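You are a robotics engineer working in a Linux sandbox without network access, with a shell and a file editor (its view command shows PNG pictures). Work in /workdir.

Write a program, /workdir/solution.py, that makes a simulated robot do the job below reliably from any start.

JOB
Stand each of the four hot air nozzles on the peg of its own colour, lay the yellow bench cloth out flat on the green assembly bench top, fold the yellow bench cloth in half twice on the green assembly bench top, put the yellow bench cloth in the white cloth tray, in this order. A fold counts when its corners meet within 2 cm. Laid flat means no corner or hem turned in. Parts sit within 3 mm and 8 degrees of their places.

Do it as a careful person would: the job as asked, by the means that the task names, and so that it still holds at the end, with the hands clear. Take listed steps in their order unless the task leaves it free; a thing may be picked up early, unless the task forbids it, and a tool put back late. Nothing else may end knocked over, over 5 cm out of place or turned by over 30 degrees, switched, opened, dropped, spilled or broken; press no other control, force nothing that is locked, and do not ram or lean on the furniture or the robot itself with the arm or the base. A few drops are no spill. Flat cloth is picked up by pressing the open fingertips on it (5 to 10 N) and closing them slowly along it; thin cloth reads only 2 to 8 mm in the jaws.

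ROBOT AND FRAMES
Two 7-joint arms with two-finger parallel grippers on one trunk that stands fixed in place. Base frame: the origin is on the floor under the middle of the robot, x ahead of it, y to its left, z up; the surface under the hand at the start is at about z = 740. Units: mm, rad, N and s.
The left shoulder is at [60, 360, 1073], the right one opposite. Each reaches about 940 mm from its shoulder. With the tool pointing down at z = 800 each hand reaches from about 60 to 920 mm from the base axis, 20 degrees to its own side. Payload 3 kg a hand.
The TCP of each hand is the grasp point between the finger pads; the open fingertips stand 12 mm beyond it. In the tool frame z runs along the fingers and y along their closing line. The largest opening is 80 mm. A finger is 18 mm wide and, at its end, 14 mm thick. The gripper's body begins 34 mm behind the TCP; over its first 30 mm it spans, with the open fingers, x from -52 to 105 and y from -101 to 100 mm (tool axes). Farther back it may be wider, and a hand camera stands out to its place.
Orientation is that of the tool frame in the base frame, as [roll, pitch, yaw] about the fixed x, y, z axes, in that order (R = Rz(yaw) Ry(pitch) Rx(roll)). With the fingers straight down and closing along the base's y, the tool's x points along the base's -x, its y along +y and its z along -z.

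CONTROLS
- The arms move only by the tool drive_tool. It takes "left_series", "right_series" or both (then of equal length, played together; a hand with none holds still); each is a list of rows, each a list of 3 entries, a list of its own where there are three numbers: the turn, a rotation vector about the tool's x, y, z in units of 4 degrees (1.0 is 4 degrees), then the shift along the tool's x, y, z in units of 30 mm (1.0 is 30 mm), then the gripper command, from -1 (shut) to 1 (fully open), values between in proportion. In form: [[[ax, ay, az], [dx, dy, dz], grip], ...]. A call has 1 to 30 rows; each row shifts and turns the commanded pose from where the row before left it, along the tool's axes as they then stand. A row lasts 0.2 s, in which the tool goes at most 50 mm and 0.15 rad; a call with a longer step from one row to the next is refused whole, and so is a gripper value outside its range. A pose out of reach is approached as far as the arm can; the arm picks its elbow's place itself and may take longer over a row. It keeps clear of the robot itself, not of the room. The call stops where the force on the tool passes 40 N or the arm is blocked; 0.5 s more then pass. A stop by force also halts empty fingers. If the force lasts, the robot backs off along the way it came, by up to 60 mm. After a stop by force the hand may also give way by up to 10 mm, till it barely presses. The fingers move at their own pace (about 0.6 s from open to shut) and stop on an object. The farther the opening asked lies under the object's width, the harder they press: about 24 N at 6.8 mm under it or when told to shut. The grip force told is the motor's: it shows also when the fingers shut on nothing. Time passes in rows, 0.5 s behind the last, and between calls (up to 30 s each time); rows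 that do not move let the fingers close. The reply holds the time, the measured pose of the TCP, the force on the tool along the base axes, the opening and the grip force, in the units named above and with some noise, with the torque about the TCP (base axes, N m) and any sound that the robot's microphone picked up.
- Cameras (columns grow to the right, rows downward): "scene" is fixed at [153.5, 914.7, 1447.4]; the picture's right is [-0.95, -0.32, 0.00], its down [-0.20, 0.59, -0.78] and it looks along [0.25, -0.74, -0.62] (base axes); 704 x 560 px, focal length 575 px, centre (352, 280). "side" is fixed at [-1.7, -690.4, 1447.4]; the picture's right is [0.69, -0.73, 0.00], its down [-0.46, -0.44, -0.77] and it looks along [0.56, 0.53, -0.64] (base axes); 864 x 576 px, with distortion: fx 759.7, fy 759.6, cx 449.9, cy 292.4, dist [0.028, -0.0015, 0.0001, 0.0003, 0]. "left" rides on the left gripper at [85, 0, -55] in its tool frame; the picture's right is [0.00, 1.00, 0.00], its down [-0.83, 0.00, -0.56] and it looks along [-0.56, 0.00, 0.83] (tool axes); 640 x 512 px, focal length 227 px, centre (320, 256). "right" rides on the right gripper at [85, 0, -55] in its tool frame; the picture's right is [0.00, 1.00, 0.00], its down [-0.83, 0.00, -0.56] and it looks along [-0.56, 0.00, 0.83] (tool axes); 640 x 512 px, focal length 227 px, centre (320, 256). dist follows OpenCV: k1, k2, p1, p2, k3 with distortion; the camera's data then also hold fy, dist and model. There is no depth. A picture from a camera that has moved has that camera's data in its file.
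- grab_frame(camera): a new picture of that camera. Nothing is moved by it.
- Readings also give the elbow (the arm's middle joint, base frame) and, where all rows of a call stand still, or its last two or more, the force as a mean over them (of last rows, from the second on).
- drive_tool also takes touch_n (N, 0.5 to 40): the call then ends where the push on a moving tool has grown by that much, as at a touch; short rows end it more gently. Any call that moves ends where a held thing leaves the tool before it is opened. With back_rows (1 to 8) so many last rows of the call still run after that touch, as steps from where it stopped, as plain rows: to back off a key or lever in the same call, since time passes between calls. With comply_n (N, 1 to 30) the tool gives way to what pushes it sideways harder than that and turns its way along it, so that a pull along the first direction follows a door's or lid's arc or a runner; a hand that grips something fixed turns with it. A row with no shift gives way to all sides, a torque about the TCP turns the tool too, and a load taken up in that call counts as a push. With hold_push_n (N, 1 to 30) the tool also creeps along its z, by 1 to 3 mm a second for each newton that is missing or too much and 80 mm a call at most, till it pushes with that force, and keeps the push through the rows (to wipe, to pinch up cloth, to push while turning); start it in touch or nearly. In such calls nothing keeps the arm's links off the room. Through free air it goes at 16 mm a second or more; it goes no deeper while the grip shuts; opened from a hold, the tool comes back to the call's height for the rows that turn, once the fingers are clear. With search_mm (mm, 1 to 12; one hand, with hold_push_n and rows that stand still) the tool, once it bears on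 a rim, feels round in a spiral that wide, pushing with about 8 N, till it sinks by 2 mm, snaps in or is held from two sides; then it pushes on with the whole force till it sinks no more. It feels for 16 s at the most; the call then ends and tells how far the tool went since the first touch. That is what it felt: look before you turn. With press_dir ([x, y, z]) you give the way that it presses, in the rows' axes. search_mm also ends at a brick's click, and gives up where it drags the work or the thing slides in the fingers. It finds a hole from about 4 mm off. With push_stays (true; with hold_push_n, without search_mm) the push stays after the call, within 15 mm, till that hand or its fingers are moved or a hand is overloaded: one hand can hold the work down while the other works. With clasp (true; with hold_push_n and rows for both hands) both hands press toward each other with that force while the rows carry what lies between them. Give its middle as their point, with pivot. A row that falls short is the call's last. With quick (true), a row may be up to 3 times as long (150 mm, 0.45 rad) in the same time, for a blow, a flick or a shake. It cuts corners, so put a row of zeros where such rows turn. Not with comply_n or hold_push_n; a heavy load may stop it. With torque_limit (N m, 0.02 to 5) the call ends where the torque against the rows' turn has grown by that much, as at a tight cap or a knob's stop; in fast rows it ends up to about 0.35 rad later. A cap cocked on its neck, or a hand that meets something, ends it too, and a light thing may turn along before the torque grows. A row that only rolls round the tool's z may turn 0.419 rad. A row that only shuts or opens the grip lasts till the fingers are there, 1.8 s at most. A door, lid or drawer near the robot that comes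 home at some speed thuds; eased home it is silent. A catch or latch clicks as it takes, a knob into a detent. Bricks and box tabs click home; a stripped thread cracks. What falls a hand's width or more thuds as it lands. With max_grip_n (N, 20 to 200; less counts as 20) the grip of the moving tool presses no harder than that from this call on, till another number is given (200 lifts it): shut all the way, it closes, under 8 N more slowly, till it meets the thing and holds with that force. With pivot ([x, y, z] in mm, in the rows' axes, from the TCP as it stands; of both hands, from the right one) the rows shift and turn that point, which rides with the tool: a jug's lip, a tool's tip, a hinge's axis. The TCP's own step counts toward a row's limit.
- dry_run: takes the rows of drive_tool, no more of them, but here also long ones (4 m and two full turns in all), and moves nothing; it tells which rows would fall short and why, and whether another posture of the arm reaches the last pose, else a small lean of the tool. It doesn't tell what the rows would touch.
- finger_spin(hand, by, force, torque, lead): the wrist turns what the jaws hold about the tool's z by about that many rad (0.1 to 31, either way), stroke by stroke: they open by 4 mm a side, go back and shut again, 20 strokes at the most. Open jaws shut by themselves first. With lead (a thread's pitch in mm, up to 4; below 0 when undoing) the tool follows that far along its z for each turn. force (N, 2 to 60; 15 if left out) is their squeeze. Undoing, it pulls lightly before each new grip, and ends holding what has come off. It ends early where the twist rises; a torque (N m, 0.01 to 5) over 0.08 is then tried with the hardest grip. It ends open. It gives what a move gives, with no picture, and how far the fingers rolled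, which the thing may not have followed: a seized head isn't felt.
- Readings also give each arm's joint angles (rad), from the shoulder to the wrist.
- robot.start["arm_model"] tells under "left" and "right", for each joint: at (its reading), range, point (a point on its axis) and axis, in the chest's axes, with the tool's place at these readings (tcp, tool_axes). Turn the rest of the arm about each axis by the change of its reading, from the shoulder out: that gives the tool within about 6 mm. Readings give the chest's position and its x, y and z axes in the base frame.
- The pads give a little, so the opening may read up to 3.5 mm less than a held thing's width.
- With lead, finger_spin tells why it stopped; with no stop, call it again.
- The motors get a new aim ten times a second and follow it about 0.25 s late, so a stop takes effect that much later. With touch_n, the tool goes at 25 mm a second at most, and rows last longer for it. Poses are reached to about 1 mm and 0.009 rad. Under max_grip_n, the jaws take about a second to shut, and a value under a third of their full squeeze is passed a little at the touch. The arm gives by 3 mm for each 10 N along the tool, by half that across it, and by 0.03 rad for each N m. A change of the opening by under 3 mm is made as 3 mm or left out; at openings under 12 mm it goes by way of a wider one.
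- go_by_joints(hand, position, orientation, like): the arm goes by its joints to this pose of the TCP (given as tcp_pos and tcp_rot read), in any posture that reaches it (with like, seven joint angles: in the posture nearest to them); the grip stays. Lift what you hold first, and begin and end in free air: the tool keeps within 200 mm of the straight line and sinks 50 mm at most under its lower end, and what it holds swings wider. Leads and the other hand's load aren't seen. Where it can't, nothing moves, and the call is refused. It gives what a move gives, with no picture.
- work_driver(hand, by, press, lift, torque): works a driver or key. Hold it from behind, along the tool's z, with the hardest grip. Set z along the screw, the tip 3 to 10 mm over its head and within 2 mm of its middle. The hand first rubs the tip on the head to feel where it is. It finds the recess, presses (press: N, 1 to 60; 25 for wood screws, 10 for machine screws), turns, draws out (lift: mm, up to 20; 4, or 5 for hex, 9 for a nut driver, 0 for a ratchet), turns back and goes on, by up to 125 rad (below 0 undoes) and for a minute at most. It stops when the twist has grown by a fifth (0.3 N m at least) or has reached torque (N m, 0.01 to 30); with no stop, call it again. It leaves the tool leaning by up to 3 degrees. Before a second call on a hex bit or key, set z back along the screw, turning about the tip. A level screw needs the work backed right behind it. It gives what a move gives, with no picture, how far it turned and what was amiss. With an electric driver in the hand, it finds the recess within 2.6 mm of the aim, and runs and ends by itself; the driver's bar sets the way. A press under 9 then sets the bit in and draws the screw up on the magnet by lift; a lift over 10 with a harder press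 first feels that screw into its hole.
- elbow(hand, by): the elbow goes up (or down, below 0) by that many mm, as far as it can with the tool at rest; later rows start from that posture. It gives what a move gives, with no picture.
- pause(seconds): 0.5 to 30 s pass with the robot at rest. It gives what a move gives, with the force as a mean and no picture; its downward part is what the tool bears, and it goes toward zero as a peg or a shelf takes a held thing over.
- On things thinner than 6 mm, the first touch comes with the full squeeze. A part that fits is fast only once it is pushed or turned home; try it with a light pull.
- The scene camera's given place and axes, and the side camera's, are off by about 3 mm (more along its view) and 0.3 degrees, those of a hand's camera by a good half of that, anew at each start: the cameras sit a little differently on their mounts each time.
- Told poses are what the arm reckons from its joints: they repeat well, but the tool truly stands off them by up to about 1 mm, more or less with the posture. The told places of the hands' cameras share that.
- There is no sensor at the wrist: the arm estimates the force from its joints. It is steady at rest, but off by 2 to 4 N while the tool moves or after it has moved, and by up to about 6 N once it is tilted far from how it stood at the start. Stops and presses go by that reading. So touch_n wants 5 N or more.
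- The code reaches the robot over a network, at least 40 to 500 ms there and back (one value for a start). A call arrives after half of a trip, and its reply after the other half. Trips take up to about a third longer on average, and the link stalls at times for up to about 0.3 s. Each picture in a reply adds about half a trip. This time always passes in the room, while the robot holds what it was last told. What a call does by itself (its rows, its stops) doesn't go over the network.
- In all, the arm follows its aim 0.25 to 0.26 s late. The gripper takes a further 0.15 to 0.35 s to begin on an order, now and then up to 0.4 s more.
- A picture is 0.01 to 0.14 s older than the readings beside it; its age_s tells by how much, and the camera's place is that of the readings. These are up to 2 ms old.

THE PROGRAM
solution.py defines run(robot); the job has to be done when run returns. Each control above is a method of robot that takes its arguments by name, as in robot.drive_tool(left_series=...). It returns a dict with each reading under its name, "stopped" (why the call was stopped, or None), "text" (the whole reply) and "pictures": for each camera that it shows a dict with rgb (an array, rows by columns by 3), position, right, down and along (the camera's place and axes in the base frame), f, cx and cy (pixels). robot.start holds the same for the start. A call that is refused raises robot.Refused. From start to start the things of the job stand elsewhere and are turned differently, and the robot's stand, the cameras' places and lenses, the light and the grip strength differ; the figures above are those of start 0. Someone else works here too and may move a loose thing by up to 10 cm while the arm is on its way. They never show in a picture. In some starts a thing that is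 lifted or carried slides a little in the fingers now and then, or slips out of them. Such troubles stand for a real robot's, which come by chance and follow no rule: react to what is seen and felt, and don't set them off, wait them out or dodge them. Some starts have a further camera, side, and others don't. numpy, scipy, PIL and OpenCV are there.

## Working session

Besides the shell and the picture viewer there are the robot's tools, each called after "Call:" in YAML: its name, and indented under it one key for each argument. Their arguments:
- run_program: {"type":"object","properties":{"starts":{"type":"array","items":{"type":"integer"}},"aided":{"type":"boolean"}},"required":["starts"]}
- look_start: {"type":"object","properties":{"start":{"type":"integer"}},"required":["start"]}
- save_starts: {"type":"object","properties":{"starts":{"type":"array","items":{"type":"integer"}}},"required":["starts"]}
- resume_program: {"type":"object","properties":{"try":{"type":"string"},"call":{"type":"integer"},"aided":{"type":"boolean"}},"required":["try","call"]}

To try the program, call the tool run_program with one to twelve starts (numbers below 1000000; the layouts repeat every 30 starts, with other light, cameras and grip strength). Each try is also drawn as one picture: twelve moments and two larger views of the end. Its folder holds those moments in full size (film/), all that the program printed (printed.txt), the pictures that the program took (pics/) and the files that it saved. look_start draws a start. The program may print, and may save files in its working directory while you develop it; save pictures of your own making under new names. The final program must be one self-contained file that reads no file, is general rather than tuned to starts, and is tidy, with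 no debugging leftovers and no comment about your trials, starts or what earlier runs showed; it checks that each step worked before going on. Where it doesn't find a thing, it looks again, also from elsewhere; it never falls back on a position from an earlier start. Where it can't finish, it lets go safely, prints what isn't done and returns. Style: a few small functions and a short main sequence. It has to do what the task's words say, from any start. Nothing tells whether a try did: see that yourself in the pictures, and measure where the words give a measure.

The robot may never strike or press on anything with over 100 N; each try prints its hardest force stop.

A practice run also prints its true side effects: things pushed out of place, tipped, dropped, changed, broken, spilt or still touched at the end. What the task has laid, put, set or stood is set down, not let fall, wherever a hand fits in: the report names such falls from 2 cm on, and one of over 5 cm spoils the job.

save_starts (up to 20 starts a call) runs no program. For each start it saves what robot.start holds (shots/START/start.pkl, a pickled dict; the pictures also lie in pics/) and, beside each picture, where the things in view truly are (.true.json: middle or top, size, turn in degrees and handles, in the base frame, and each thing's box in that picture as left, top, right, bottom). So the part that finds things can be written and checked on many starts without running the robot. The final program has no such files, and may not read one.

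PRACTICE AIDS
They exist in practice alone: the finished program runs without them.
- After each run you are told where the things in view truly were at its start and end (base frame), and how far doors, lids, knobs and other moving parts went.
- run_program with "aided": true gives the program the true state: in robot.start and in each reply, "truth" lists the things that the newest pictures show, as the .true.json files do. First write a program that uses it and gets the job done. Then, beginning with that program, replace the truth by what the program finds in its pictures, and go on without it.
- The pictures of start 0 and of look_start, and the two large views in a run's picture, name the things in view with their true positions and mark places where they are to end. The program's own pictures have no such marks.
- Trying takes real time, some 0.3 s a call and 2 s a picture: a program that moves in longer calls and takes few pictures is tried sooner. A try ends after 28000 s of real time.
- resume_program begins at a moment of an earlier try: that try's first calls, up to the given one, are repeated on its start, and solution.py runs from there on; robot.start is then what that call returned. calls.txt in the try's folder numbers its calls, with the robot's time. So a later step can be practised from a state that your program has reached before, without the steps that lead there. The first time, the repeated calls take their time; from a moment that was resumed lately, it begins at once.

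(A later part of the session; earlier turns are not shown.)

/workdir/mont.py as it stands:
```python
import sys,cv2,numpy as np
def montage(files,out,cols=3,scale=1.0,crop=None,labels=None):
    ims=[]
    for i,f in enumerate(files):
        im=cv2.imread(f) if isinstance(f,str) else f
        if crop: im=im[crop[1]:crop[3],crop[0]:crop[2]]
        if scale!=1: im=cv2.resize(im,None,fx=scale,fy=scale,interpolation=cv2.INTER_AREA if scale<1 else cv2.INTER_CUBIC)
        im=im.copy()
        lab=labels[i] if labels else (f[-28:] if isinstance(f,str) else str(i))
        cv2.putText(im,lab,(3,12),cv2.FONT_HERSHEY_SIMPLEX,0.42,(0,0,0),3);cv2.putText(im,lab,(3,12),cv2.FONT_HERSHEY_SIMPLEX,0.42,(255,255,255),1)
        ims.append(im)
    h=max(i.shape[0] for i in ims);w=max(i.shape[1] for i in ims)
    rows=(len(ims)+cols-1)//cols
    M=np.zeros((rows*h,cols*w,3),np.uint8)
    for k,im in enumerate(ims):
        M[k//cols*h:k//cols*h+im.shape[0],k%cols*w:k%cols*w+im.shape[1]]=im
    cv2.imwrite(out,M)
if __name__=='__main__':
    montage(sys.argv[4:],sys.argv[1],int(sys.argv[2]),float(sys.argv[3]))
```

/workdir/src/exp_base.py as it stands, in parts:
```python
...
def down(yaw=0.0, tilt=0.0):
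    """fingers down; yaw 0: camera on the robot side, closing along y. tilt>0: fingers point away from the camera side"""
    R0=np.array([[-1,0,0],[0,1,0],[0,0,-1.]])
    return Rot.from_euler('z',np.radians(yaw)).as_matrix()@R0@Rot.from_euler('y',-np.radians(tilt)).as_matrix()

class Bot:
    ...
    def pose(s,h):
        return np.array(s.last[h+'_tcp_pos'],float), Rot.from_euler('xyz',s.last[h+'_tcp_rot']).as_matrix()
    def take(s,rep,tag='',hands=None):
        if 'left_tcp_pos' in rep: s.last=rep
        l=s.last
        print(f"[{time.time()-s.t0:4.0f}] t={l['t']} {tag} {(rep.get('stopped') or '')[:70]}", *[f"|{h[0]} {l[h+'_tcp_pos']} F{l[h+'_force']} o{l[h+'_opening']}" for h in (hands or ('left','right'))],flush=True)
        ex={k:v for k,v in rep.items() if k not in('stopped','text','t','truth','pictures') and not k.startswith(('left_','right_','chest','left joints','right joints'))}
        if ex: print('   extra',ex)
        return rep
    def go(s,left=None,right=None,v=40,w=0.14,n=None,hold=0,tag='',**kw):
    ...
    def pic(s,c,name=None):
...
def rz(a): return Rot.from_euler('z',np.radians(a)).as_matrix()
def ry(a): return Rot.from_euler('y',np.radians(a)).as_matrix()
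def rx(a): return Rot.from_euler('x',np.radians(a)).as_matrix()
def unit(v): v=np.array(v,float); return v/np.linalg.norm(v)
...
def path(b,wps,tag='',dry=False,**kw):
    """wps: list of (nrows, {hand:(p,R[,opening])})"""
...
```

View /workdir/view/a.png

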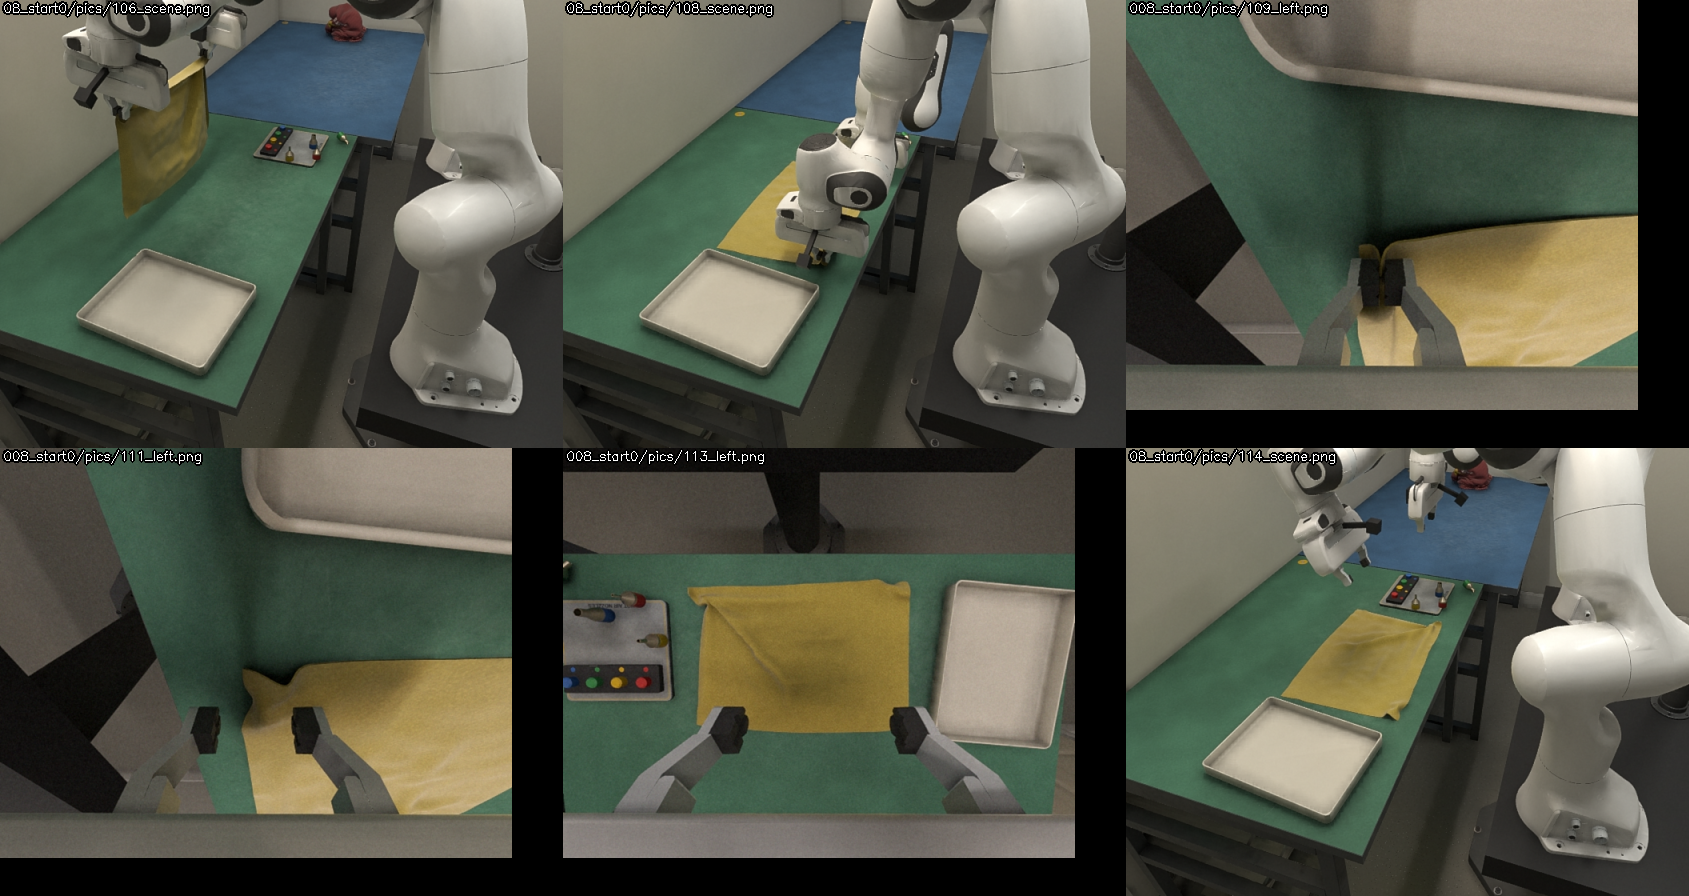

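```bash
cd /workdir && tail -3 runs/008_start0/calls.txt; cat >> src/exp_base.py <<'E'
def pinch2(b,hands,op,dz=-3.0,n=8):
    """position controlled"""
    b.go(**{h:(b.pose(h)[0]*[1,1,0]+[0,0,754+dz],None) for h in hands},n=2,hold=1)
    ser={}
    for h in hands:
        g0=op/40-1
        ser[h+'_series']=[[[0,0,0],[0.01*(-1)**i,0,0],g0+(-1-g0)*min(1,(i+1)/n)] for i in range(n)]+[[[0,0,0],[0,0,0],-1]]
        b.grip[h]=-1
    rep=b.take(b.r.drive_tool(**ser),'pinch',hands)
    print([b.last[h+'_grip_force'] for h in hands])
E
cat > src/e7.py <<'E'
def run(robot):
    b=Bot(robot)
    gl=np.array([543,250-18.]);gr=np.array([535,-158+18.])
    L=np.linalg.norm(gl-gr);y0=46
    def both(x,z,t=0,a=0,op=0,y0=y0): 
        e=rz(a)@[0,L/2,0]
        return dict(left=(np.array([x,y0,z])+e,rz(a)@ry(t)@down(-90),op),right=(np.array([x,y0,z])-e,rz(a)@ry(t)@down(90),op))
    b.go(left=([*gl,860],down(-90),36),right=([*gr,860],down(90),36))
    b.go(left=([*gl,765],down(-90),36),right=([*gr,765],down(90),36))
    pinch2(b,['left','right'],36)
    b.pic('left')
    path(b,[(6,both(540,910))])
    b.pic('scene')
    path(b,[(2,both(560,890)),(6,both(690,775)),(2,both(710,762))])
    b.pic('left')
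    path(b,[(2,both(720,762,op=40)),(3,both(725,850,op=40))])
    b.go(left=([640,80,1000],down(0,-30),80),right=([500,-250,1000],down(0,0),80))
    b.pic('left');b.pic('scene')
    c=b.cl; hem=c[:,0].mean(); yc=c[:,1].mean()
    g=np.array([hem+72,yc])
    b.go(left=([*g,860],down(0),40))
    b.go(left=([*g,765],down(0),40))
    pinch2(b,['left'],40)
    b.pic('left')
    b.go(left=([*g,975],down(0)),v=30)
    b.pic('scene');b.pic('side')
    path(b,[(2,dict(left=([g[0],g[1]-60,975],))),(2,dict(left=([g[0],g[1]-40,950],))),(8,dict(left=([g[0],g[1]+150,775],))),(2,dict(left=([g[0],g[1]+170,764],)))])
    path(b,[(2,dict(left=([g[0],g[1]+180,764],None,40))),(3,dict(left=([g[0],g[1]+180,850],)))])
    b.go(left=([640,120,950],down(0,-30),80))
    b.pic('left');b.pic('scene')
E
cat src/exp_base.py src/e7.py > solution.py
```

```text
85 143.8 s drive_tool
86 143.9 s grab_frame
87 144.2 s grab_frame
```

Call:
resume_program:
  try: "008_start0"
  call: 85
  aided: true

```text
start 0: the program ran to its end; ended at 184 s after 26 calls; force stops 0; side effects: none; picture: runs/009_start0/film.png
truly, at the start (base frame, mm): fine nozzle middle [442.0, -249.0, 769.0], turned 41.0 degrees; small nozzle middle [515.0, -213.0, 769.0], turned 78.0 degrees; medium nozzle middle [390.0, -384.0, 751.0], turned -123.0 degrees; wide nozzle middle [469.0, -307.0, 769.0], turned -85.0 degrees; yellow bench cloth middle [534.0, 97.0, 766.0], its own corners [[578.0, 140.0, 741.0], [627.0, 75.0, 750.0], [516.0, 14.0, 745.0], [523.0, 235.0, 741.0]], 17% lying open; green assembly bench top top [700.0, 60.0, 740.0], turned -90.0 degrees; white cloth tray top [562.0, 409.0, 744.0], turned 85.0 degrees; nozzle rack middle [585.0, -300.0, 760.0], turned -90.0 degrees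; nozzle panel middle [535.0, -300.0, 744.0], turned -90.0 degrees; cloth tray middle [562.0, 409.0, 755.0], turned -95.0 degrees
truly, at the end (base frame, mm): fine nozzle middle [442.0, -249.0, 769.0], turned 41.0 degrees; small nozzle middle [515.0, -213.0, 769.0], turned 78.0 degrees; medium nozzle middle [390.0, -384.0, 751.0], turned -123.0 degrees; wide nozzle middle [469.0, -307.0, 769.0], turned -85.0 degrees; yellow bench cloth middle [670.0, 116.0, 756.0], its own corners [[571.0, 47.0, 744.0], [705.0, 5.0, 741.0], [682.0, 69.0, 741.0], [631.0, 51.0, 744.0]], 26% lying open; green assembly bench top top [700.0, 60.0, 740.0], turned -90.0 degrees; white cloth tray top [562.0, 409.0, 744.0], turned 85.0 degrees; nozzle panel middle [535.0, -300.0, 744.0], turned -90.0 degrees; nozzle rack middle [585.0, -300.0, 760.0], turned -90.0 degrees; cloth tray middle [562.0, 409.0, 755.0], turned -95.0 degrees
[   3] t=146.8   |l [542.7, 231.7, 859.7] F[-0.5, -1.8, -0.2] o35.6 |r [534.7, -139.3, 859.7] F[0.0, -0.1, 0.2] o35.6
[   5] t=148.1   |l [542.8, 232.0, 764.3] F[0.4, -0.2, 0.4] o35.6 |r [534.8, -139.8, 765.4] F[-1.0, -0.8, 0.9] o35.6
[   9] t=149.4   |l [542.5, 231.9, 754.1] F[0.2, 0.3, 4.0] o35.6 |r [535.9, -139.8, 754.5] F[-1.6, -1.2, 5.8] o35.6
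[  22] t=153.7 pinch  |l [543.9, 231.7, 754.0] F[0.6, 0.0, 8.5] o2.5 |r [536.6, -138.8, 754.2] F[-1.2, -1.8, 8.3] o2.5
[24.0, 24.4]
   pic 1 left [[417, -161, 747], [665, -160, 741], [677, 257, 741], [413, 249, 741]] 0.88
[  31] t=155.9   |l [539.9, 232.8, 907.1] F[2.0, 0.1, -1.7] o2.5 |r [538.7, -140.2, 906.5] F[-1.1, 0.4, -0.9] o2.5
   pic 2 scene [[540, -154, 763], [558, -152, 762], [551, 258, 763], [550, 255, 765]] 0.15
[  47] t=158.9   |l [709.7, 231.1, 762.0] F[1.1, -1.8, -0.4] o2.5 |r [710.6, -140.3, 762.6] F[-1.3, 0.2, 0.2] o2.5
   pic 3 left [[580, -158, 741], [597, -139, 741], [597, 241, 741], [585, 255, 750]] 0.48
[  55] t=160.9   |l [725.1, 232.7, 849.4] F[-1.0, -0.3, -0.8] o40.3 |r [725.0, -139.8, 848.7] F[-0.7, 0.4, -1.1] o40.3
[  59] t=164.3   |l [639.8, 79.7, 1000.3] F[0.3, 0.9, -2.5] o79.9 |r [499.4, -249.8, 1000.4] F[-0.2, 0.4, -1.2] o79.9
   pic 4 left [[582, -157, 741], [599, -139, 741], [597, 241, 741], [590, 256, 750]] 0.49
   pic 5 scene [[582, -157, 741], [599, -139, 741], [597, 241, 741], [590, 256, 750]] 0.49
[  64] t=166.4   |l [664.5, 50.8, 860.5] F[1.0, -1.4, 2.0] o40.0
[  67] t=167.7   |l [664.9, 49.6, 765.2] F[1.1, -0.9, -0.1] o40.0
[  72] t=169.0   |l [664.4, 49.0, 754.5] F[-1.8, -0.8, 6.4] o40.0
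[  92] t=173.1 pinch  |l [665.2, 49.8, 754.5] F[0.7, -2.0, 6.5] o2.2
[24.0]
   pic 6 left [[584, -145, 746], [601, -135, 741], [596, 253, 741], [591, 247, 741]] 0.47
[ 108] t=175.7   |l [664.8, 49.5, 970.9] F[2.2, -0.8, -1.1] o2.2
   pic 7 scene [[602, 66, 758], [675, 8, 741], [677, 100, 741], [609, 63, 762]] 0.11
   pic 8 side [[600, 68, 759], [675, 8, 741], [677, 100, 741], [610, 65, 761]] 0.11
[ 137] t=179.8   |l [663.9, 219.7, 763.9] F[0.2, -0.7, -1.5] o2.2
[ 144] t=181.6   |l [664.2, 230.0, 849.6] F[0.4, -2.3, -0.8] o40.3
[ 145] t=183.1   |l [640.1, 120.7, 950.6] F[1.3, 0.3, -2.1] o79.9
   pic 9 left [[571, 47, 744], [705, 5, 741], [682, 69, 741], [631, 51, 744]] 0.26
   pic 10 scene [[571, 47, 744], [705, 5, 741], [682, 69, 741], [631, 51, 744]] 0.26
```

```bash
cd /workdir; python3 mont.py view/a.png 4 0.65 $(ls runs/009_start0/pics/*.png | tail -10 | sed '5d;10d')
```

```text
(no output)
```

View /workdir/view/a.png

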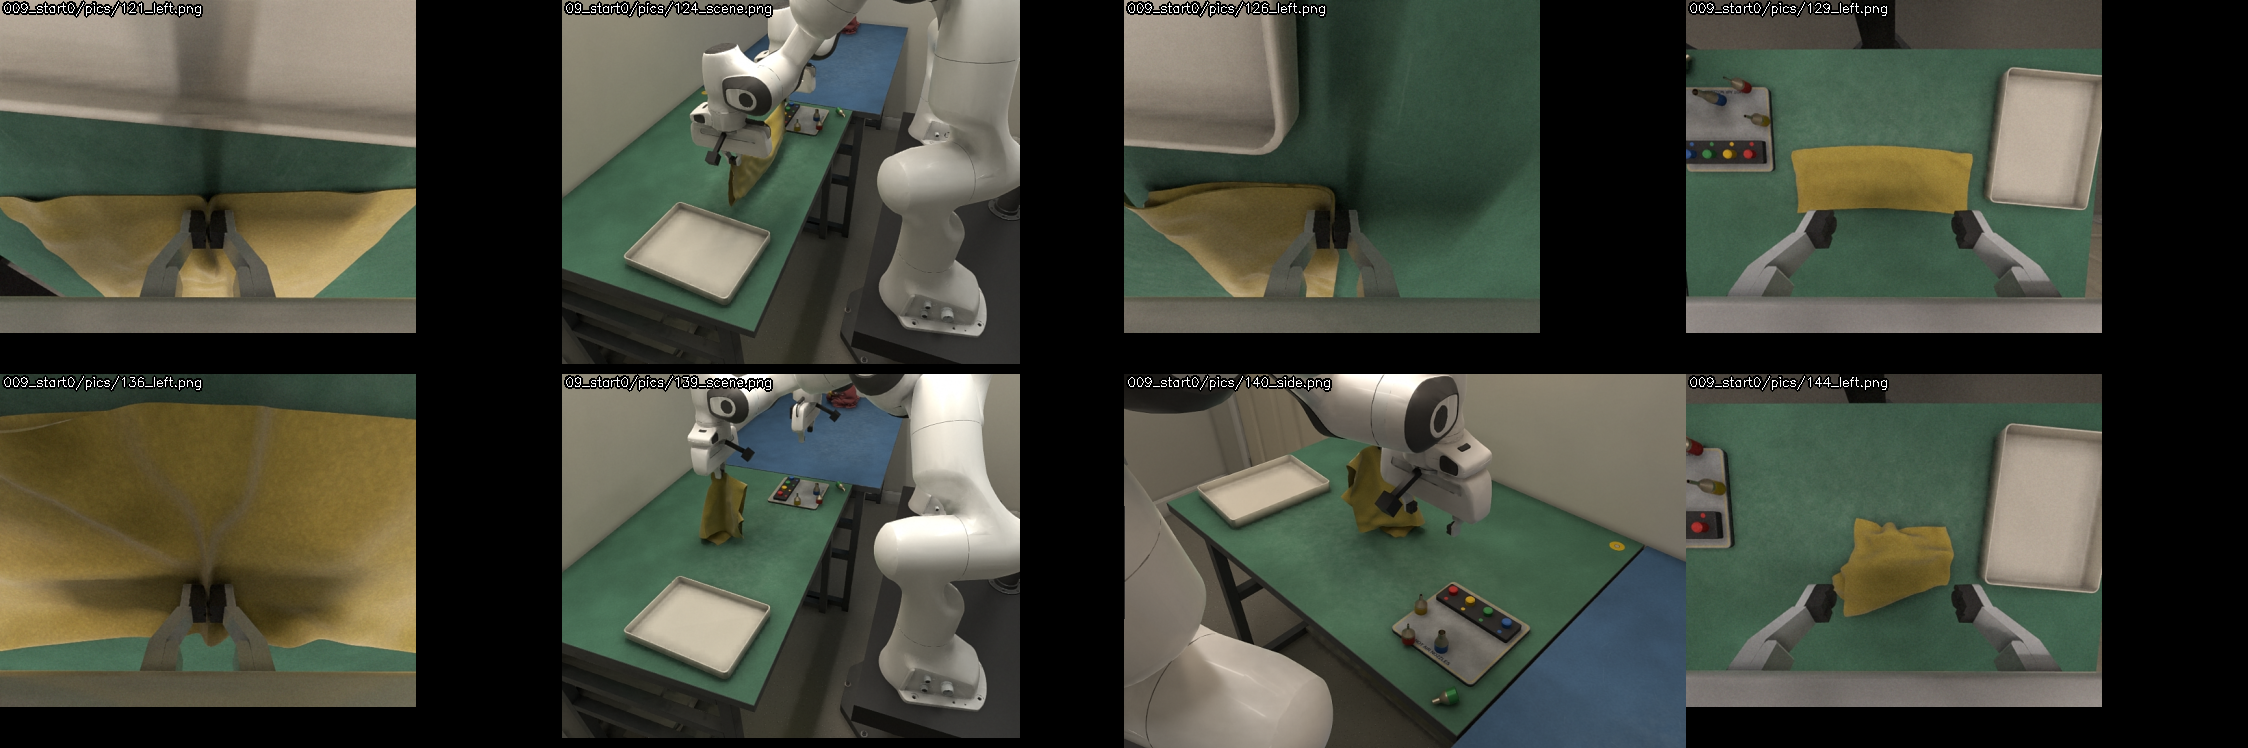

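```bash
cd /workdir && sed -n 86,100p runs/009_start0/calls.txt; cat > src/e8.py <<'E'
def epinch(b,spec,n=8,tag=''):
    """spec: hand -> (xy of tcp, R, opening, shift vector while closing, z)"""
    b.go(**{h:([*s[0],830],s[1],s[2]) for h,s in spec.items()})
    b.go(**{h:([*s[0],765],s[1],s[2]) for h,s in spec.items()})
    b.go(**{h:([*s[0],s[4]],s[1],s[2]) for h,s in spec.items()},n=2,hold=1)
    ser={}
    for h,s in spec.items():
        g0=s[2]/40-1; d=s[1].T@np.array([*s[3],0.])/n/30
        ser[h+'_series']=[[[0,0,0],(d+[0.01*(-1)**i,0,0]).tolist(),g0+(-1-g0)*min(1,(i+1)/n)] for i in range(n)]+[[[0,0,0],[0,0,0],-1]]
        b.grip[h]=-1
    b.take(b.r.drive_tool(**ser),'pinch '+tag,list(spec))
    b.go(**{h:(b.pose(h)[0]+[0,0,45],None) for h in spec},tag='lift')
    for h in spec: b.pic(h)
    b.go(**{h:(b.pose(h)[0]-[0,0,38],None) for h in spec})
    b.go(**{h:(b.pose(h)[0]+[0,0,1],None,40) for h in spec},n=1)
    b.go(**{h:(b.pose(h)[0]+[0,0,70],None,40) for h in spec})
def run(robot):
    b=Bot(robot)
    b.go(left=([680,240,860],down(0)),right=([680,-140,860],down(0)))
    b.pic('left');b.pic('right')
    epinch(b,dict(left=([665,250-14],rx(-4)@down(0),44,[0,0],751),right=([665,-152+14],rx(4)@down(0),44,[0,20],751)),tag='ends')
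    epinch(b,dict(left=([583,160],down(0,-10),40,[0,0],751),right=([722,-60],down(0,0),40,[0,0],751)),tag='sides')
E
cat src/exp_base.py src/e8.py > solution.py
cat > vis.py <<'E'
import numpy as np,cv2,pickle,json
def load(f):
    if f.endswith('.pkl'): return pickle.load(open(f,'rb'))
    p=json.load(open(f[:-4]+'.json')); p['rgb']=cv2.imread(f)[:,:,::-1].copy(); return p
def proj(p,X):
    d=np.asarray(X,float)-p['position']; z=d@np.array(p['along'])
    x=d@np.array(p['right'])/z; y=d@np.array(p['down'])/z
    if 'dist' in p:
        k=p['dist'];r=x*x+y*y;s=1+k[0]*r+k[1]*r*r+k[4]*r**3
        x,y=x*s+2*k[2]*x*y+k[3]*(r+2*x*x),y*s+k[2]*(r+2*y*y)+2*k[3]*x*y
    u=np.stack([p['cx']+p['f']*x,p['cy']+p.get('fy',p['f'])*y],-1); u[z<=0]=-1e4
    return u
def ortho(p,z=742,xr=(350,900),yr=(-300,350),res=1.0,grid=True):
    xs=np.arange(xr[1],xr[0],-res);ys=np.arange(yr[1],yr[0],-res)
    X,Y=np.meshgrid(xs,ys,indexing='ij')
    u=proj(p,np.stack([X,Y,np.full_like(X,z)],-1)).astype(np.float32)-0.5
    im=cv2.remap(p['rgb'][:,:,::-1].copy(),u[...,0],u[...,1],cv2.INTER_LINEAR)
    if grid:
        for x in range(xr[0]//50*50+50,xr[1],50): cv2.putText(im,f'-{x}',(0,int((xr[1]-x)/res)+4),0,0.35,(255,255,255),1)
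        for y in range(yr[0]//50*50+50,yr[1],50): cv2.putText(im,f'|{y}',(int((yr[1]-y)/res)-1,im.shape[0]-4),0,0.35,(255,255,255),1)
    return im
E
python3 -c "
from vis import *
a=ortho(load('runs/009_start0/pics/129_left.png'),742,(530,800),(-220,300),0.5)
cv2.imwrite('view/a.png',a)"
```

```text
86 146.8 s drive_tool
87 148.1 s drive_tool
88 149.4 s drive_tool
89 153.7 s drive_tool
90 153.9 s grab_frame
91 155.9 s drive_tool
92 156.1 s grab_frame
93 158.9 s drive_tool
94 159.1 s grab_frame
95 160.9 s drive_tool
96 164.3 s drive_tool
97 164.5 s grab_frame
98 164.8 s grab_frame
99 166.4 s drive_tool
100 167.7 s drive_tool
```

View /workdir/view/a.png

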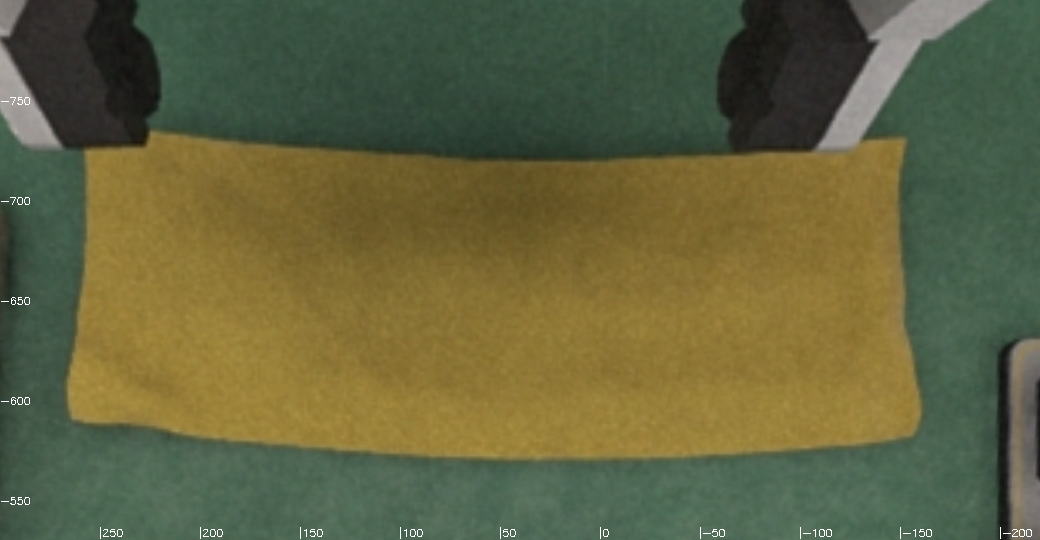

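Call:
resume_program:
  try: "009_start0"
  call: 96
  aided: true

```text
start 0: the program ran to its end; ended at 200 s after 23 calls; force stops 0; side effects: none; picture: runs/010_start0/film.png
truly, at the start (base frame, mm): fine nozzle middle [442.0, -249.0, 769.0], turned 41.0 degrees; small nozzle middle [515.0, -213.0, 769.0], turned 78.0 degrees; medium nozzle middle [390.0, -384.0, 751.0], turned -123.0 degrees; wide nozzle middle [469.0, -307.0, 769.0], turned -85.0 degrees; yellow bench cloth middle [534.0, 97.0, 766.0], its own corners [[578.0, 140.0, 741.0], [627.0, 75.0, 750.0], [516.0, 14.0, 745.0], [523.0, 235.0, 741.0]], 17% lying open; green assembly bench top top [700.0, 60.0, 740.0], turned -90.0 degrees; white cloth tray top [562.0, 409.0, 744.0], turned 85.0 degrees; nozzle rack middle [585.0, -300.0, 760.0], turned -90.0 degrees; nozzle panel middle [535.0, -300.0, 744.0], turned -90.0 degrees; cloth tray middle [562.0, 409.0, 755.0], turned -95.0 degrees
truly, at the end (base frame, mm): fine nozzle middle [442.0, -249.0, 769.0], turned 41.0 degrees; small nozzle middle [515.0, -213.0, 769.0], turned 78.0 degrees; medium nozzle middle [390.0, -384.0, 751.0], turned -123.0 degrees; wide nozzle middle [469.0, -307.0, 769.0], turned -85.0 degrees; yellow bench cloth middle [654.0, 53.0, 744.0], its own corners [[592.0, -136.0, 741.0], [613.0, -129.0, 741.0], [588.0, 252.0, 741.0], [584.0, 244.0, 741.0]], 46% lying open; green assembly bench top top [700.0, 60.0, 740.0], turned -90.0 degrees; white cloth tray top [562.0, 409.0, 744.0], turned 85.0 degrees; cloth tray middle [562.0, 409.0, 755.0], turned -95.0 degrees; nozzle rack middle [585.0, -300.0, 760.0], turned -90.0 degrees; nozzle panel middle [535.0, -300.0, 744.0], turned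 -90.0 degrees
79.9 |r [680.2, -138.9, 861.6] F[-1.8, -0.1, -0.8] o79.9
   pic 1 left [[582, -157, 741], [599, -139, 741], [597, 241, 741], [590, 256, 750]] 0.49
   pic 2 right [[582, -157, 741], [599, -139, 741], [597, 241, 741], [590, 256, 750]] 0.49
[   8] t=169.9   |l [664.7, 236.7, 830.1] F[0.6, -0.9, -2.1] o43.9 |r [664.6, -137.8, 828.5] F[-0.9, -0.6, 1.2] o43.9
[  10] t=171.0   |l [665.2, 235.7, 765.4] F[0.1, -0.5, 0.8] o43.9 |r [664.6, -137.7, 765.5] F[-1.1, -0.1, -0.1] o43.9
[  14] t=172.4   |l [665.4, 235.9, 754.7] F[-1.7, -1.3, 9.2] o43.9 |r [665.6, -138.4, 755.1] F[-5.3, -0.9, 8.8] o44.3
[  27] t=175.4 pinch ends  |l [665.9, 235.2, 754.8] F[-1.4, -3.4, 7.7] o2.5 |r [666.8, -119.4, 755.5] F[-0.6, -5.1, 9.6] o7.2
[  35] t=177.0 lift  |l [665.6, 235.8, 795.4] F[0.0, -0.3, -1.2] o2.5 |r [665.2, -118.1, 795.8] F[-0.9, -0.4, -1.9] o2.5
   pic 3 left [[596, -146, 761], [609, -130, 757], [598, 259, 752], [615, 257, 768]] 0.45
   pic 4 right [[596, -146, 761], [609, -130, 757], [598, 259, 752], [615, 257, 768]] 0.45
[  43] t=178.4   |l [664.7, 236.1, 757.9] F[0.4, -1.0, -1.3] o2.5 |r [666.5, -118.5, 758.1] F[-0.2, -1.2, 2.1] o2.5
[  49] t=179.9   |l [665.1, 235.9, 759.0] F[-0.1, -0.3, -0.6] o39.6 |r [665.7, -117.9, 758.7] F[-0.7, -1.1, -1.3] o39.6
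[  53] t=181.1   |l [665.1, 235.8, 828.9] F[0.4, 0.6, -1.2] o39.6 |r [665.4, -118.1, 829.1] F[-0.1, 0.9, -0.5] o39.6
[  55] t=182.5   |l [582.8, 160.2, 830.1] F[-0.1, -3.0, -0.1] o39.6 |r [722.4, -59.8, 829.6] F[-0.9, -0.7, -0.5] o39.6
[  57] t=183.6   |l [583.3, 159.8, 764.8] F[1.8, -0.2, 0.2] o39.6 |r [722.3, -60.2, 765.7] F[-2.1, -0.5, -0.1] o39.6
[  61] t=184.9   |l [583.7, 160.0, 756.2] F[-2.3, 0.4, 10.8] o39.6 |r [722.1, -59.7, 754.8] F[-2.6, -1.2, 7.3] o39.6
[  87] t=194.0 pinch sides  |l [584.5, 160.0, 756.2] F[2.2, -0.3, 11.7] o4.7 |r [722.3, -58.7, 754.5] F[-1.7, 0.4, 6.2] o2.9
[  94] t=195.6 lift  |l [583.0, 160.4, 796.3] F[1.1, -1.8, -0.5] o2.2 |r [721.5, -59.9, 795.2] F[-0.1, 0.2, -0.9] o2.9
   pic 5 left [[592, -133, 742], [610, -128, 741], [587, 251, 741], [580, 235, 741]] 0.44
   pic 6 right [[592, -133, 742], [610, -128, 741], [587, 251, 741], [580, 235, 741]] 0.44
[ 103] t=197.2   |l [582.2, 160.5, 758.0] F[2.7, -1.0, -2.4] o2.2 |r [721.9, -60.0, 757.6] F[-1.9, 1.5, -0.7] o2.9
[ 110] t=198.7   |l [582.6, 160.3, 759.1] F[2.1, -0.2, -1.7] o40.3 |r [721.8, -59.4, 758.1] F[-1.4, 0.9, -1.5] o40.0
[ 113] t=199.9   |l [582.1, 160.5, 829.6] F[0.9, -1.2, -1.7] o40.3 |r [721.7, -59.9, 828.3] F[-1.4, 0.3, -0.7] o40.0
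```

```bash
cd /workdir; python3 mont.py view/a.png 3 0.9 $(ls runs/010_start0/pics/*.png | tail -6)
```

```text
(no output)
```

View /workdir/view/a.png

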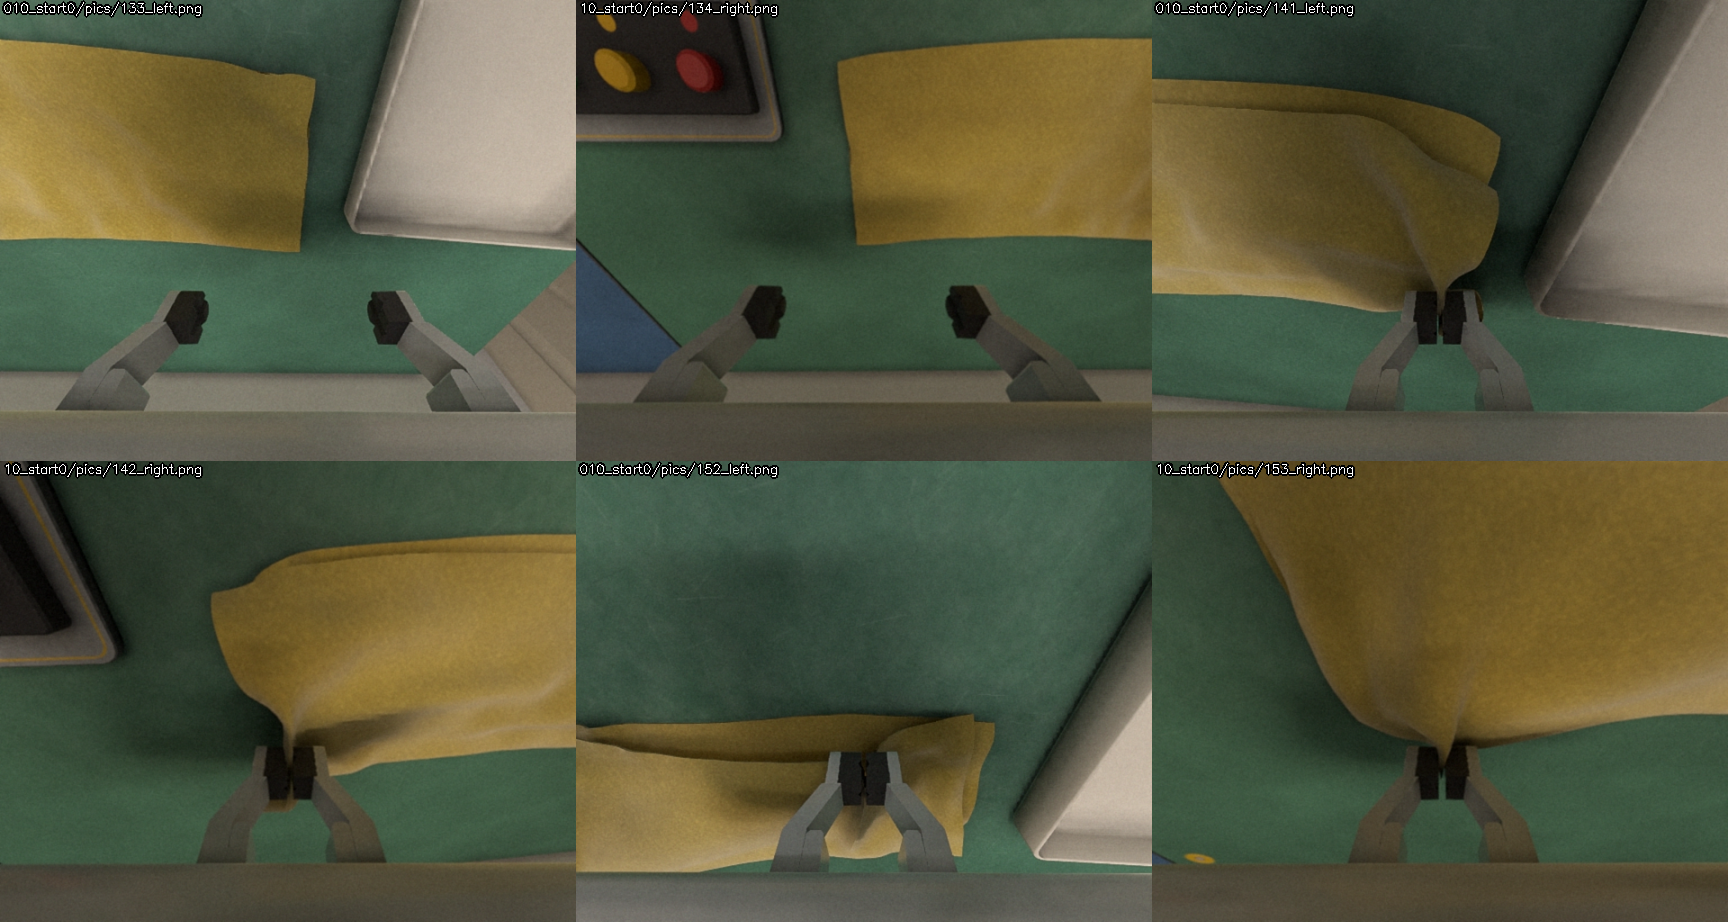

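```bash
cd /workdir && cat >> src/exp_base.py <<'E'
def both(x,y,z,L,t=0,a=0,op=0,out=0):
    e=rz(a)@[0,L/2,0]
    return dict(left=(np.array([x,y,z])+e,rz(a)@ry(t)@down(-90,out),op),right=(np.array([x,y,z])-e,rz(a)@ry(t)@down(90,out),op))
def squeeze(b,spec,n=8,tag=''):
    ser={}
    for h,s in spec.items():
        g0=b.grip[h]; d=b.pose(h)[1].T@np.array([*s,0.])/n/30
        ser[h+'_series']=[[[0,0,0],(d+[0.01*(-1)**i,0,0]).tolist(),g0+(-1-g0)*min(1,(i+1)/n)] for i in range(n)]+[[[0,0,0],[0,0,0],-1]]
        b.grip[h]=-1
    b.take(b.r.drive_tool(**ser),'pinch '+tag,list(spec))
E
cat > src/e9.py <<'E'
def run(robot):
    b=Bot(robot)
    Rl=down(0);Rr=down(0)
    b.go(left=([418,234,800],Rl,0),right=([428,-146,800],Rr,0))
    path(b,[(2,dict(left=([418,234,762],),right=([428,-146,762],))),(2,dict(left=([418,234,752],),right=([428,-146,752],))),(5,dict(left=([396,246,752],),right=([406,-158,752],))),(2,dict(left=([396,246,830],),right=([406,-158,830],)))])
    b.pic('left');b.pic('right')
    c=b.cl
    N=c[3][:2];F=c[2][:2]; u=unit(F-N); w=np.array([u[1],-u[0]])
    gr=N+18*u+24*w; gl=F-18*u+24*w; L=np.linalg.norm(gl-gr); m=(gl+gr)/2; a=np.degrees(np.arctan2(u[1],u[0]))-90
    print(L,a)
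    b.go(left=([gl[0],gl[1],900],down(-170),36),right=([gr[0],0,850],down(0),36))
    path(b,[(6,both(*m,800,L,0,a,36)),(2,both(*m,765,L,0,a,36)),(2,both(*m,751,L,0,a,36))],dry=True)
    path(b,[(6,both(*m,800,L,0,a,36)),(2,both(*m,765,L,0,a,36)),(2,both(*m,751,L,0,a,36))])
    squeeze(b,dict(left=[0,0],right=[0,0]))
    L+=2;y0=30
    w=[(3,both(m[0],m[1]-20,840,L,0,a+10)),(6,both(600,80,1050,L,0,a/2)),(7,both(760,y0,1190,L,-25,0)),(3,both(860,y0,1170,L,-40,0))]
    path(b,w,dry=True);path(b,w)
    b.pic('scene')
    path(b,[(3,both(820,y0,1120,L,-30)),(12,both(450,y0,785,L,0)),(3,both(415,y0,762,L,0)),(2,both(412,y0,752,L,0))])
    b.pic('left')
    path(b,[(6,both(384,y0,752,L,0,0,44)),(1,both(382,y0,752,L,0,0,44)),(3,both(382,y0,830,L,0,0,44))])
    b.pic('left');b.pic('right')
    b.go(left=([580,80,1050],down(0,-34),80),right=([500,-250,1000],down(0,0),80))
    b.pic('left')
E
cat src/exp_base.py src/e9.py > solution.py
```

```text
(no output)
```

Call:
resume_program:
  try: "008_start0"
  call: 85
  aided: true

```text
start 0: the program crashed; ended at 168 s after 10 calls; force stops 0; side effects: bench cloth is still touched; picture: runs/011_start0/film.png
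truly, at the start (base frame, mm): fine nozzle middle [442.0, -249.0, 769.0], turned 41.0 degrees; small nozzle middle [515.0, -213.0, 769.0], turned 78.0 degrees; medium nozzle middle [390.0, -384.0, 751.0], turned -123.0 degrees; wide nozzle middle [469.0, -307.0, 769.0], turned -85.0 degrees; yellow bench cloth middle [534.0, 97.0, 766.0], its own corners [[578.0, 140.0, 741.0], [627.0, 75.0, 750.0], [516.0, 14.0, 745.0], [523.0, 235.0, 741.0]], 17% lying open; green assembly bench top top [700.0, 60.0, 740.0], turned -90.0 degrees; white cloth tray top [562.0, 409.0, 744.0], turned 85.0 degrees; nozzle rack middle [585.0, -300.0, 760.0], turned -90.0 degrees; nozzle panel middle [535.0, -300.0, 744.0], turned -90.0 degrees; cloth tray middle [562.0, 409.0, 755.0], turned -95.0 degrees
truly, at the end (base frame, mm): fine nozzle middle [442.0, -249.0, 769.0], turned 41.0 degrees; small nozzle middle [515.0, -213.0, 769.0], turned 78.0 degrees; medium nozzle middle [390.0, -384.0, 751.0], turned -123.0 degrees; wide nozzle middle [469.0, -307.0, 769.0], turned -85.0 degrees; yellow bench cloth middle [535.0, 61.0, 742.0], its own corners [[393.0, -149.0, 741.0], [685.0, -142.0, 741.0], [677.0, 235.0, 741.0], [381.0, 235.0, 741.0]], 94% lying open; green assembly bench top top [700.0, 60.0, 740.0], turned -90.0 degrees; white cloth tray top [562.0, 409.0, 744.0], turned 85.0 degrees; cloth tray middle [562.0, 409.0, 755.0], turned -95.0 degrees
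[   3] t=146.1   |l [417.1, 233.0, 799.8] F[1.4, -2.5, -0.7] o0.0 |r [428.0, -146.4, 799.6] F[0.1, -0.6, 0.4] o0.0
[  10] t=149.2   |l [396.2, 246.2, 829.5] F[0.4, 0.0, 0.4] o0.0 |r [406.6, -158.3, 830.2] F[-1.2, -1.8, -1.6] o0.0
   pic 1 left [[399, -166, 742], [682, -157, 741], [677, 258, 741], [379, 247, 741]] 0.97
   pic 2 right [[399, -166, 742], [682, -157, 741], [677, 258, 741], [379, 247, 741]] 0.97
262.20295102496885 -87.88601490769734
[  18] t=155.6   |l [660.6, 233.7, 900.1] F[-0.1, -1.6, 0.5] o37.1 |r [396.8, 0.7, 849.4] F[-1.5, -1.1, -0.8] o34.9
DRY {'stopped': None, 'every row is in reach': '', 'pictures': {}}
[  24] t=159.1   |l [661.5, 233.7, 754.1] F[2.1, -1.9, 4.9] o33.1 |r [399.3, 224.4, 754.5] F[-1.6, -2.7, 6.6] o35.3
[  47] t=167.9 pinch   |l [661.3, 233.5, 754.1] F[1.1, -2.2, 6.0] o2.5 |r [400.0, 224.9, 754.6] F[-0.3, -0.6, 4.2] o2.2
DRY {'stopped': None, 'every row is in reach': '', 'pictures': {}}
Traceback (most recent call last):
  File "solution.py", line 127, in run
    path(b,w,dry=True);path(b,w)
                       ~~~~^^^^^
  File "solution.py", line 81, in path
    rep=b.take(b.r.drive_tool(**{h+'_series':r[k:k+30] for h,r in ser.items()},**kw),tag,hands)
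               ~~~~~~~~~~~~~~^^^^^^^^^^^^^^^^^^^^^^^^^^^^^^^^^^^^^^^^^^^^^^^^^^^^^^^
Refused: row 4 steps farther than a row can; nothing moved
```

```bash
cd /workdir && tail -4 runs/011_start0/calls.txt; python3 - <<'E'
s=open('src/exp_base.py').read()
s=s.replace("""    for h in hands:
        p0,R0=b.pose(h); g0=b.grip[h]
        for N,w in wps:""","""    Ns=[N for N,w in wps]
    for h in hands:
        p0,R0=b.pose(h)
        for k,(N,w) in enumerate(wps):
            t=w[h]; p1=p0 if t[0] is None else np.array(t[0],float); R1=R0 if len(t)<2 or t[1] is None else t[1]
            Ns[k]=max(Ns[k],int(np.ceil(np.linalg.norm(p1-p0)/48)),int(np.ceil(Rot.from_matrix(R0.T@R1).magnitude()/0.145))); p0,R0=p1,R1
    wps=[(N,w) for N,(_,w) in zip(Ns,wps)]
    for h in hands:
        p0,R0=b.pose(h); g0=b.grip[h]
        for N,w in wps:""")
s+='''
def squeeze(b,spec,n=3,tag=''):
    ser={}
    for h,s in spec.items():
        op=(b.grip[h]+1)*40; ops=list(np.linspace(op,13,n+1)[1:])+[0]; o0=op; ser[h+'_series']=[]
        for o in ops:
            d=b.pose(h)[1].T@np.array([*s,0.])*(o0-o)/op/30; o0=o
            ser[h+'_series'].append([[0,0,0],d.tolist(),o/40-1])
        ser[h+'_series'].append([[0,0,0],[0,0,0],-1])
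        b.grip[h]=-1
    b.take(b.r.drive_tool(**ser),'pinch '+tag,list(spec))
'''
open('src/exp_base.py','w').write(s)
E
cat > src/e9.py <<'E'
def run(robot):
    b=Bot(robot)
    gl=b.pose('left')[0][:2];gr=b.pose('right')[0][:2];u=gl-gr
    L=np.linalg.norm(gl-gr); m=(gl+gr)/2; a=np.degrees(np.arctan2(u[1],u[0]))-90
    L+=2;y0=30
    w=[(3,both(m[0],m[1]-20,840,L,0,a+10)),(6,both(600,80,1050,L,0,a/2)),(7,both(760,y0,1190,L,-25,0)),(3,both(860,y0,1170,L,-40,0))]
    path(b,w,dry=True);path(b,w)
    b.pic('scene')
    path(b,[(3,both(820,y0,1120,L,-30)),(12,both(450,y0,785,L,0)),(3,both(415,y0,762,L,0)),(2,both(412,y0,752,L,0))])
    b.pic('left')
    path(b,[(6,both(384,y0,752,L,0,0,44)),(1,both(382,y0,752,L,0,0,44)),(3,both(382,y0,830,L,0,0,44))])
    b.pic('left');b.pic('right')
    b.go(left=([580,80,1050],down(0,-34),80),right=([500,-250,1000],down(0,0),80))
    b.pic('left')
    c=b.cl; o=c[np.argsort(c[:,1])]; r=o[:2,:2].mean(0); l=o[2:,:2].mean(0); u=unit(l-r)
    gl=l-16*u;gr=r+16*u;L=np.linalg.norm(gl-gr); m=(gl+gr)/2; a=np.degrees(np.arctan2(u[1],u[0]))-90
    path(b,[(6,both(*m,830,L,0,a,36)),(2,both(*m,765,L,0,a,36)),(2,both(*m,751,L,0,a,36))])
    squeeze(b,dict(left=[0,0],right=[0,0]))
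    L+=4
    path(b,[(7,both(*m,985,L,0,a))])
    b.pic('scene')
    path(b,[(3,both(m[0]-130,m[1],975,L,0,0)),(2,both(m[0]-90,m[1],950,L,0,0)),(8,both(m[0]+130,m[1],778,L,0,0)),(3,both(m[0]+180,m[1],762,L,0,0))])
    b.pic('left')
    path(b,[(2,both(m[0]+190,m[1],762,L,0,0,40)),(3,both(m[0]+195,m[1],850,L,0,0,40))])
    b.go(left=([680,50,950],down(0,-34),80),right=([500,-250,1000],down(0,0),80))
    b.pic('left')
E
cat src/exp_base.py src/e9.py > solution.py
```

```text
91 155.8 s dry_run
92 159.1 s drive_tool
93 167.9 s drive_tool
94 168.1 s dry_run
```

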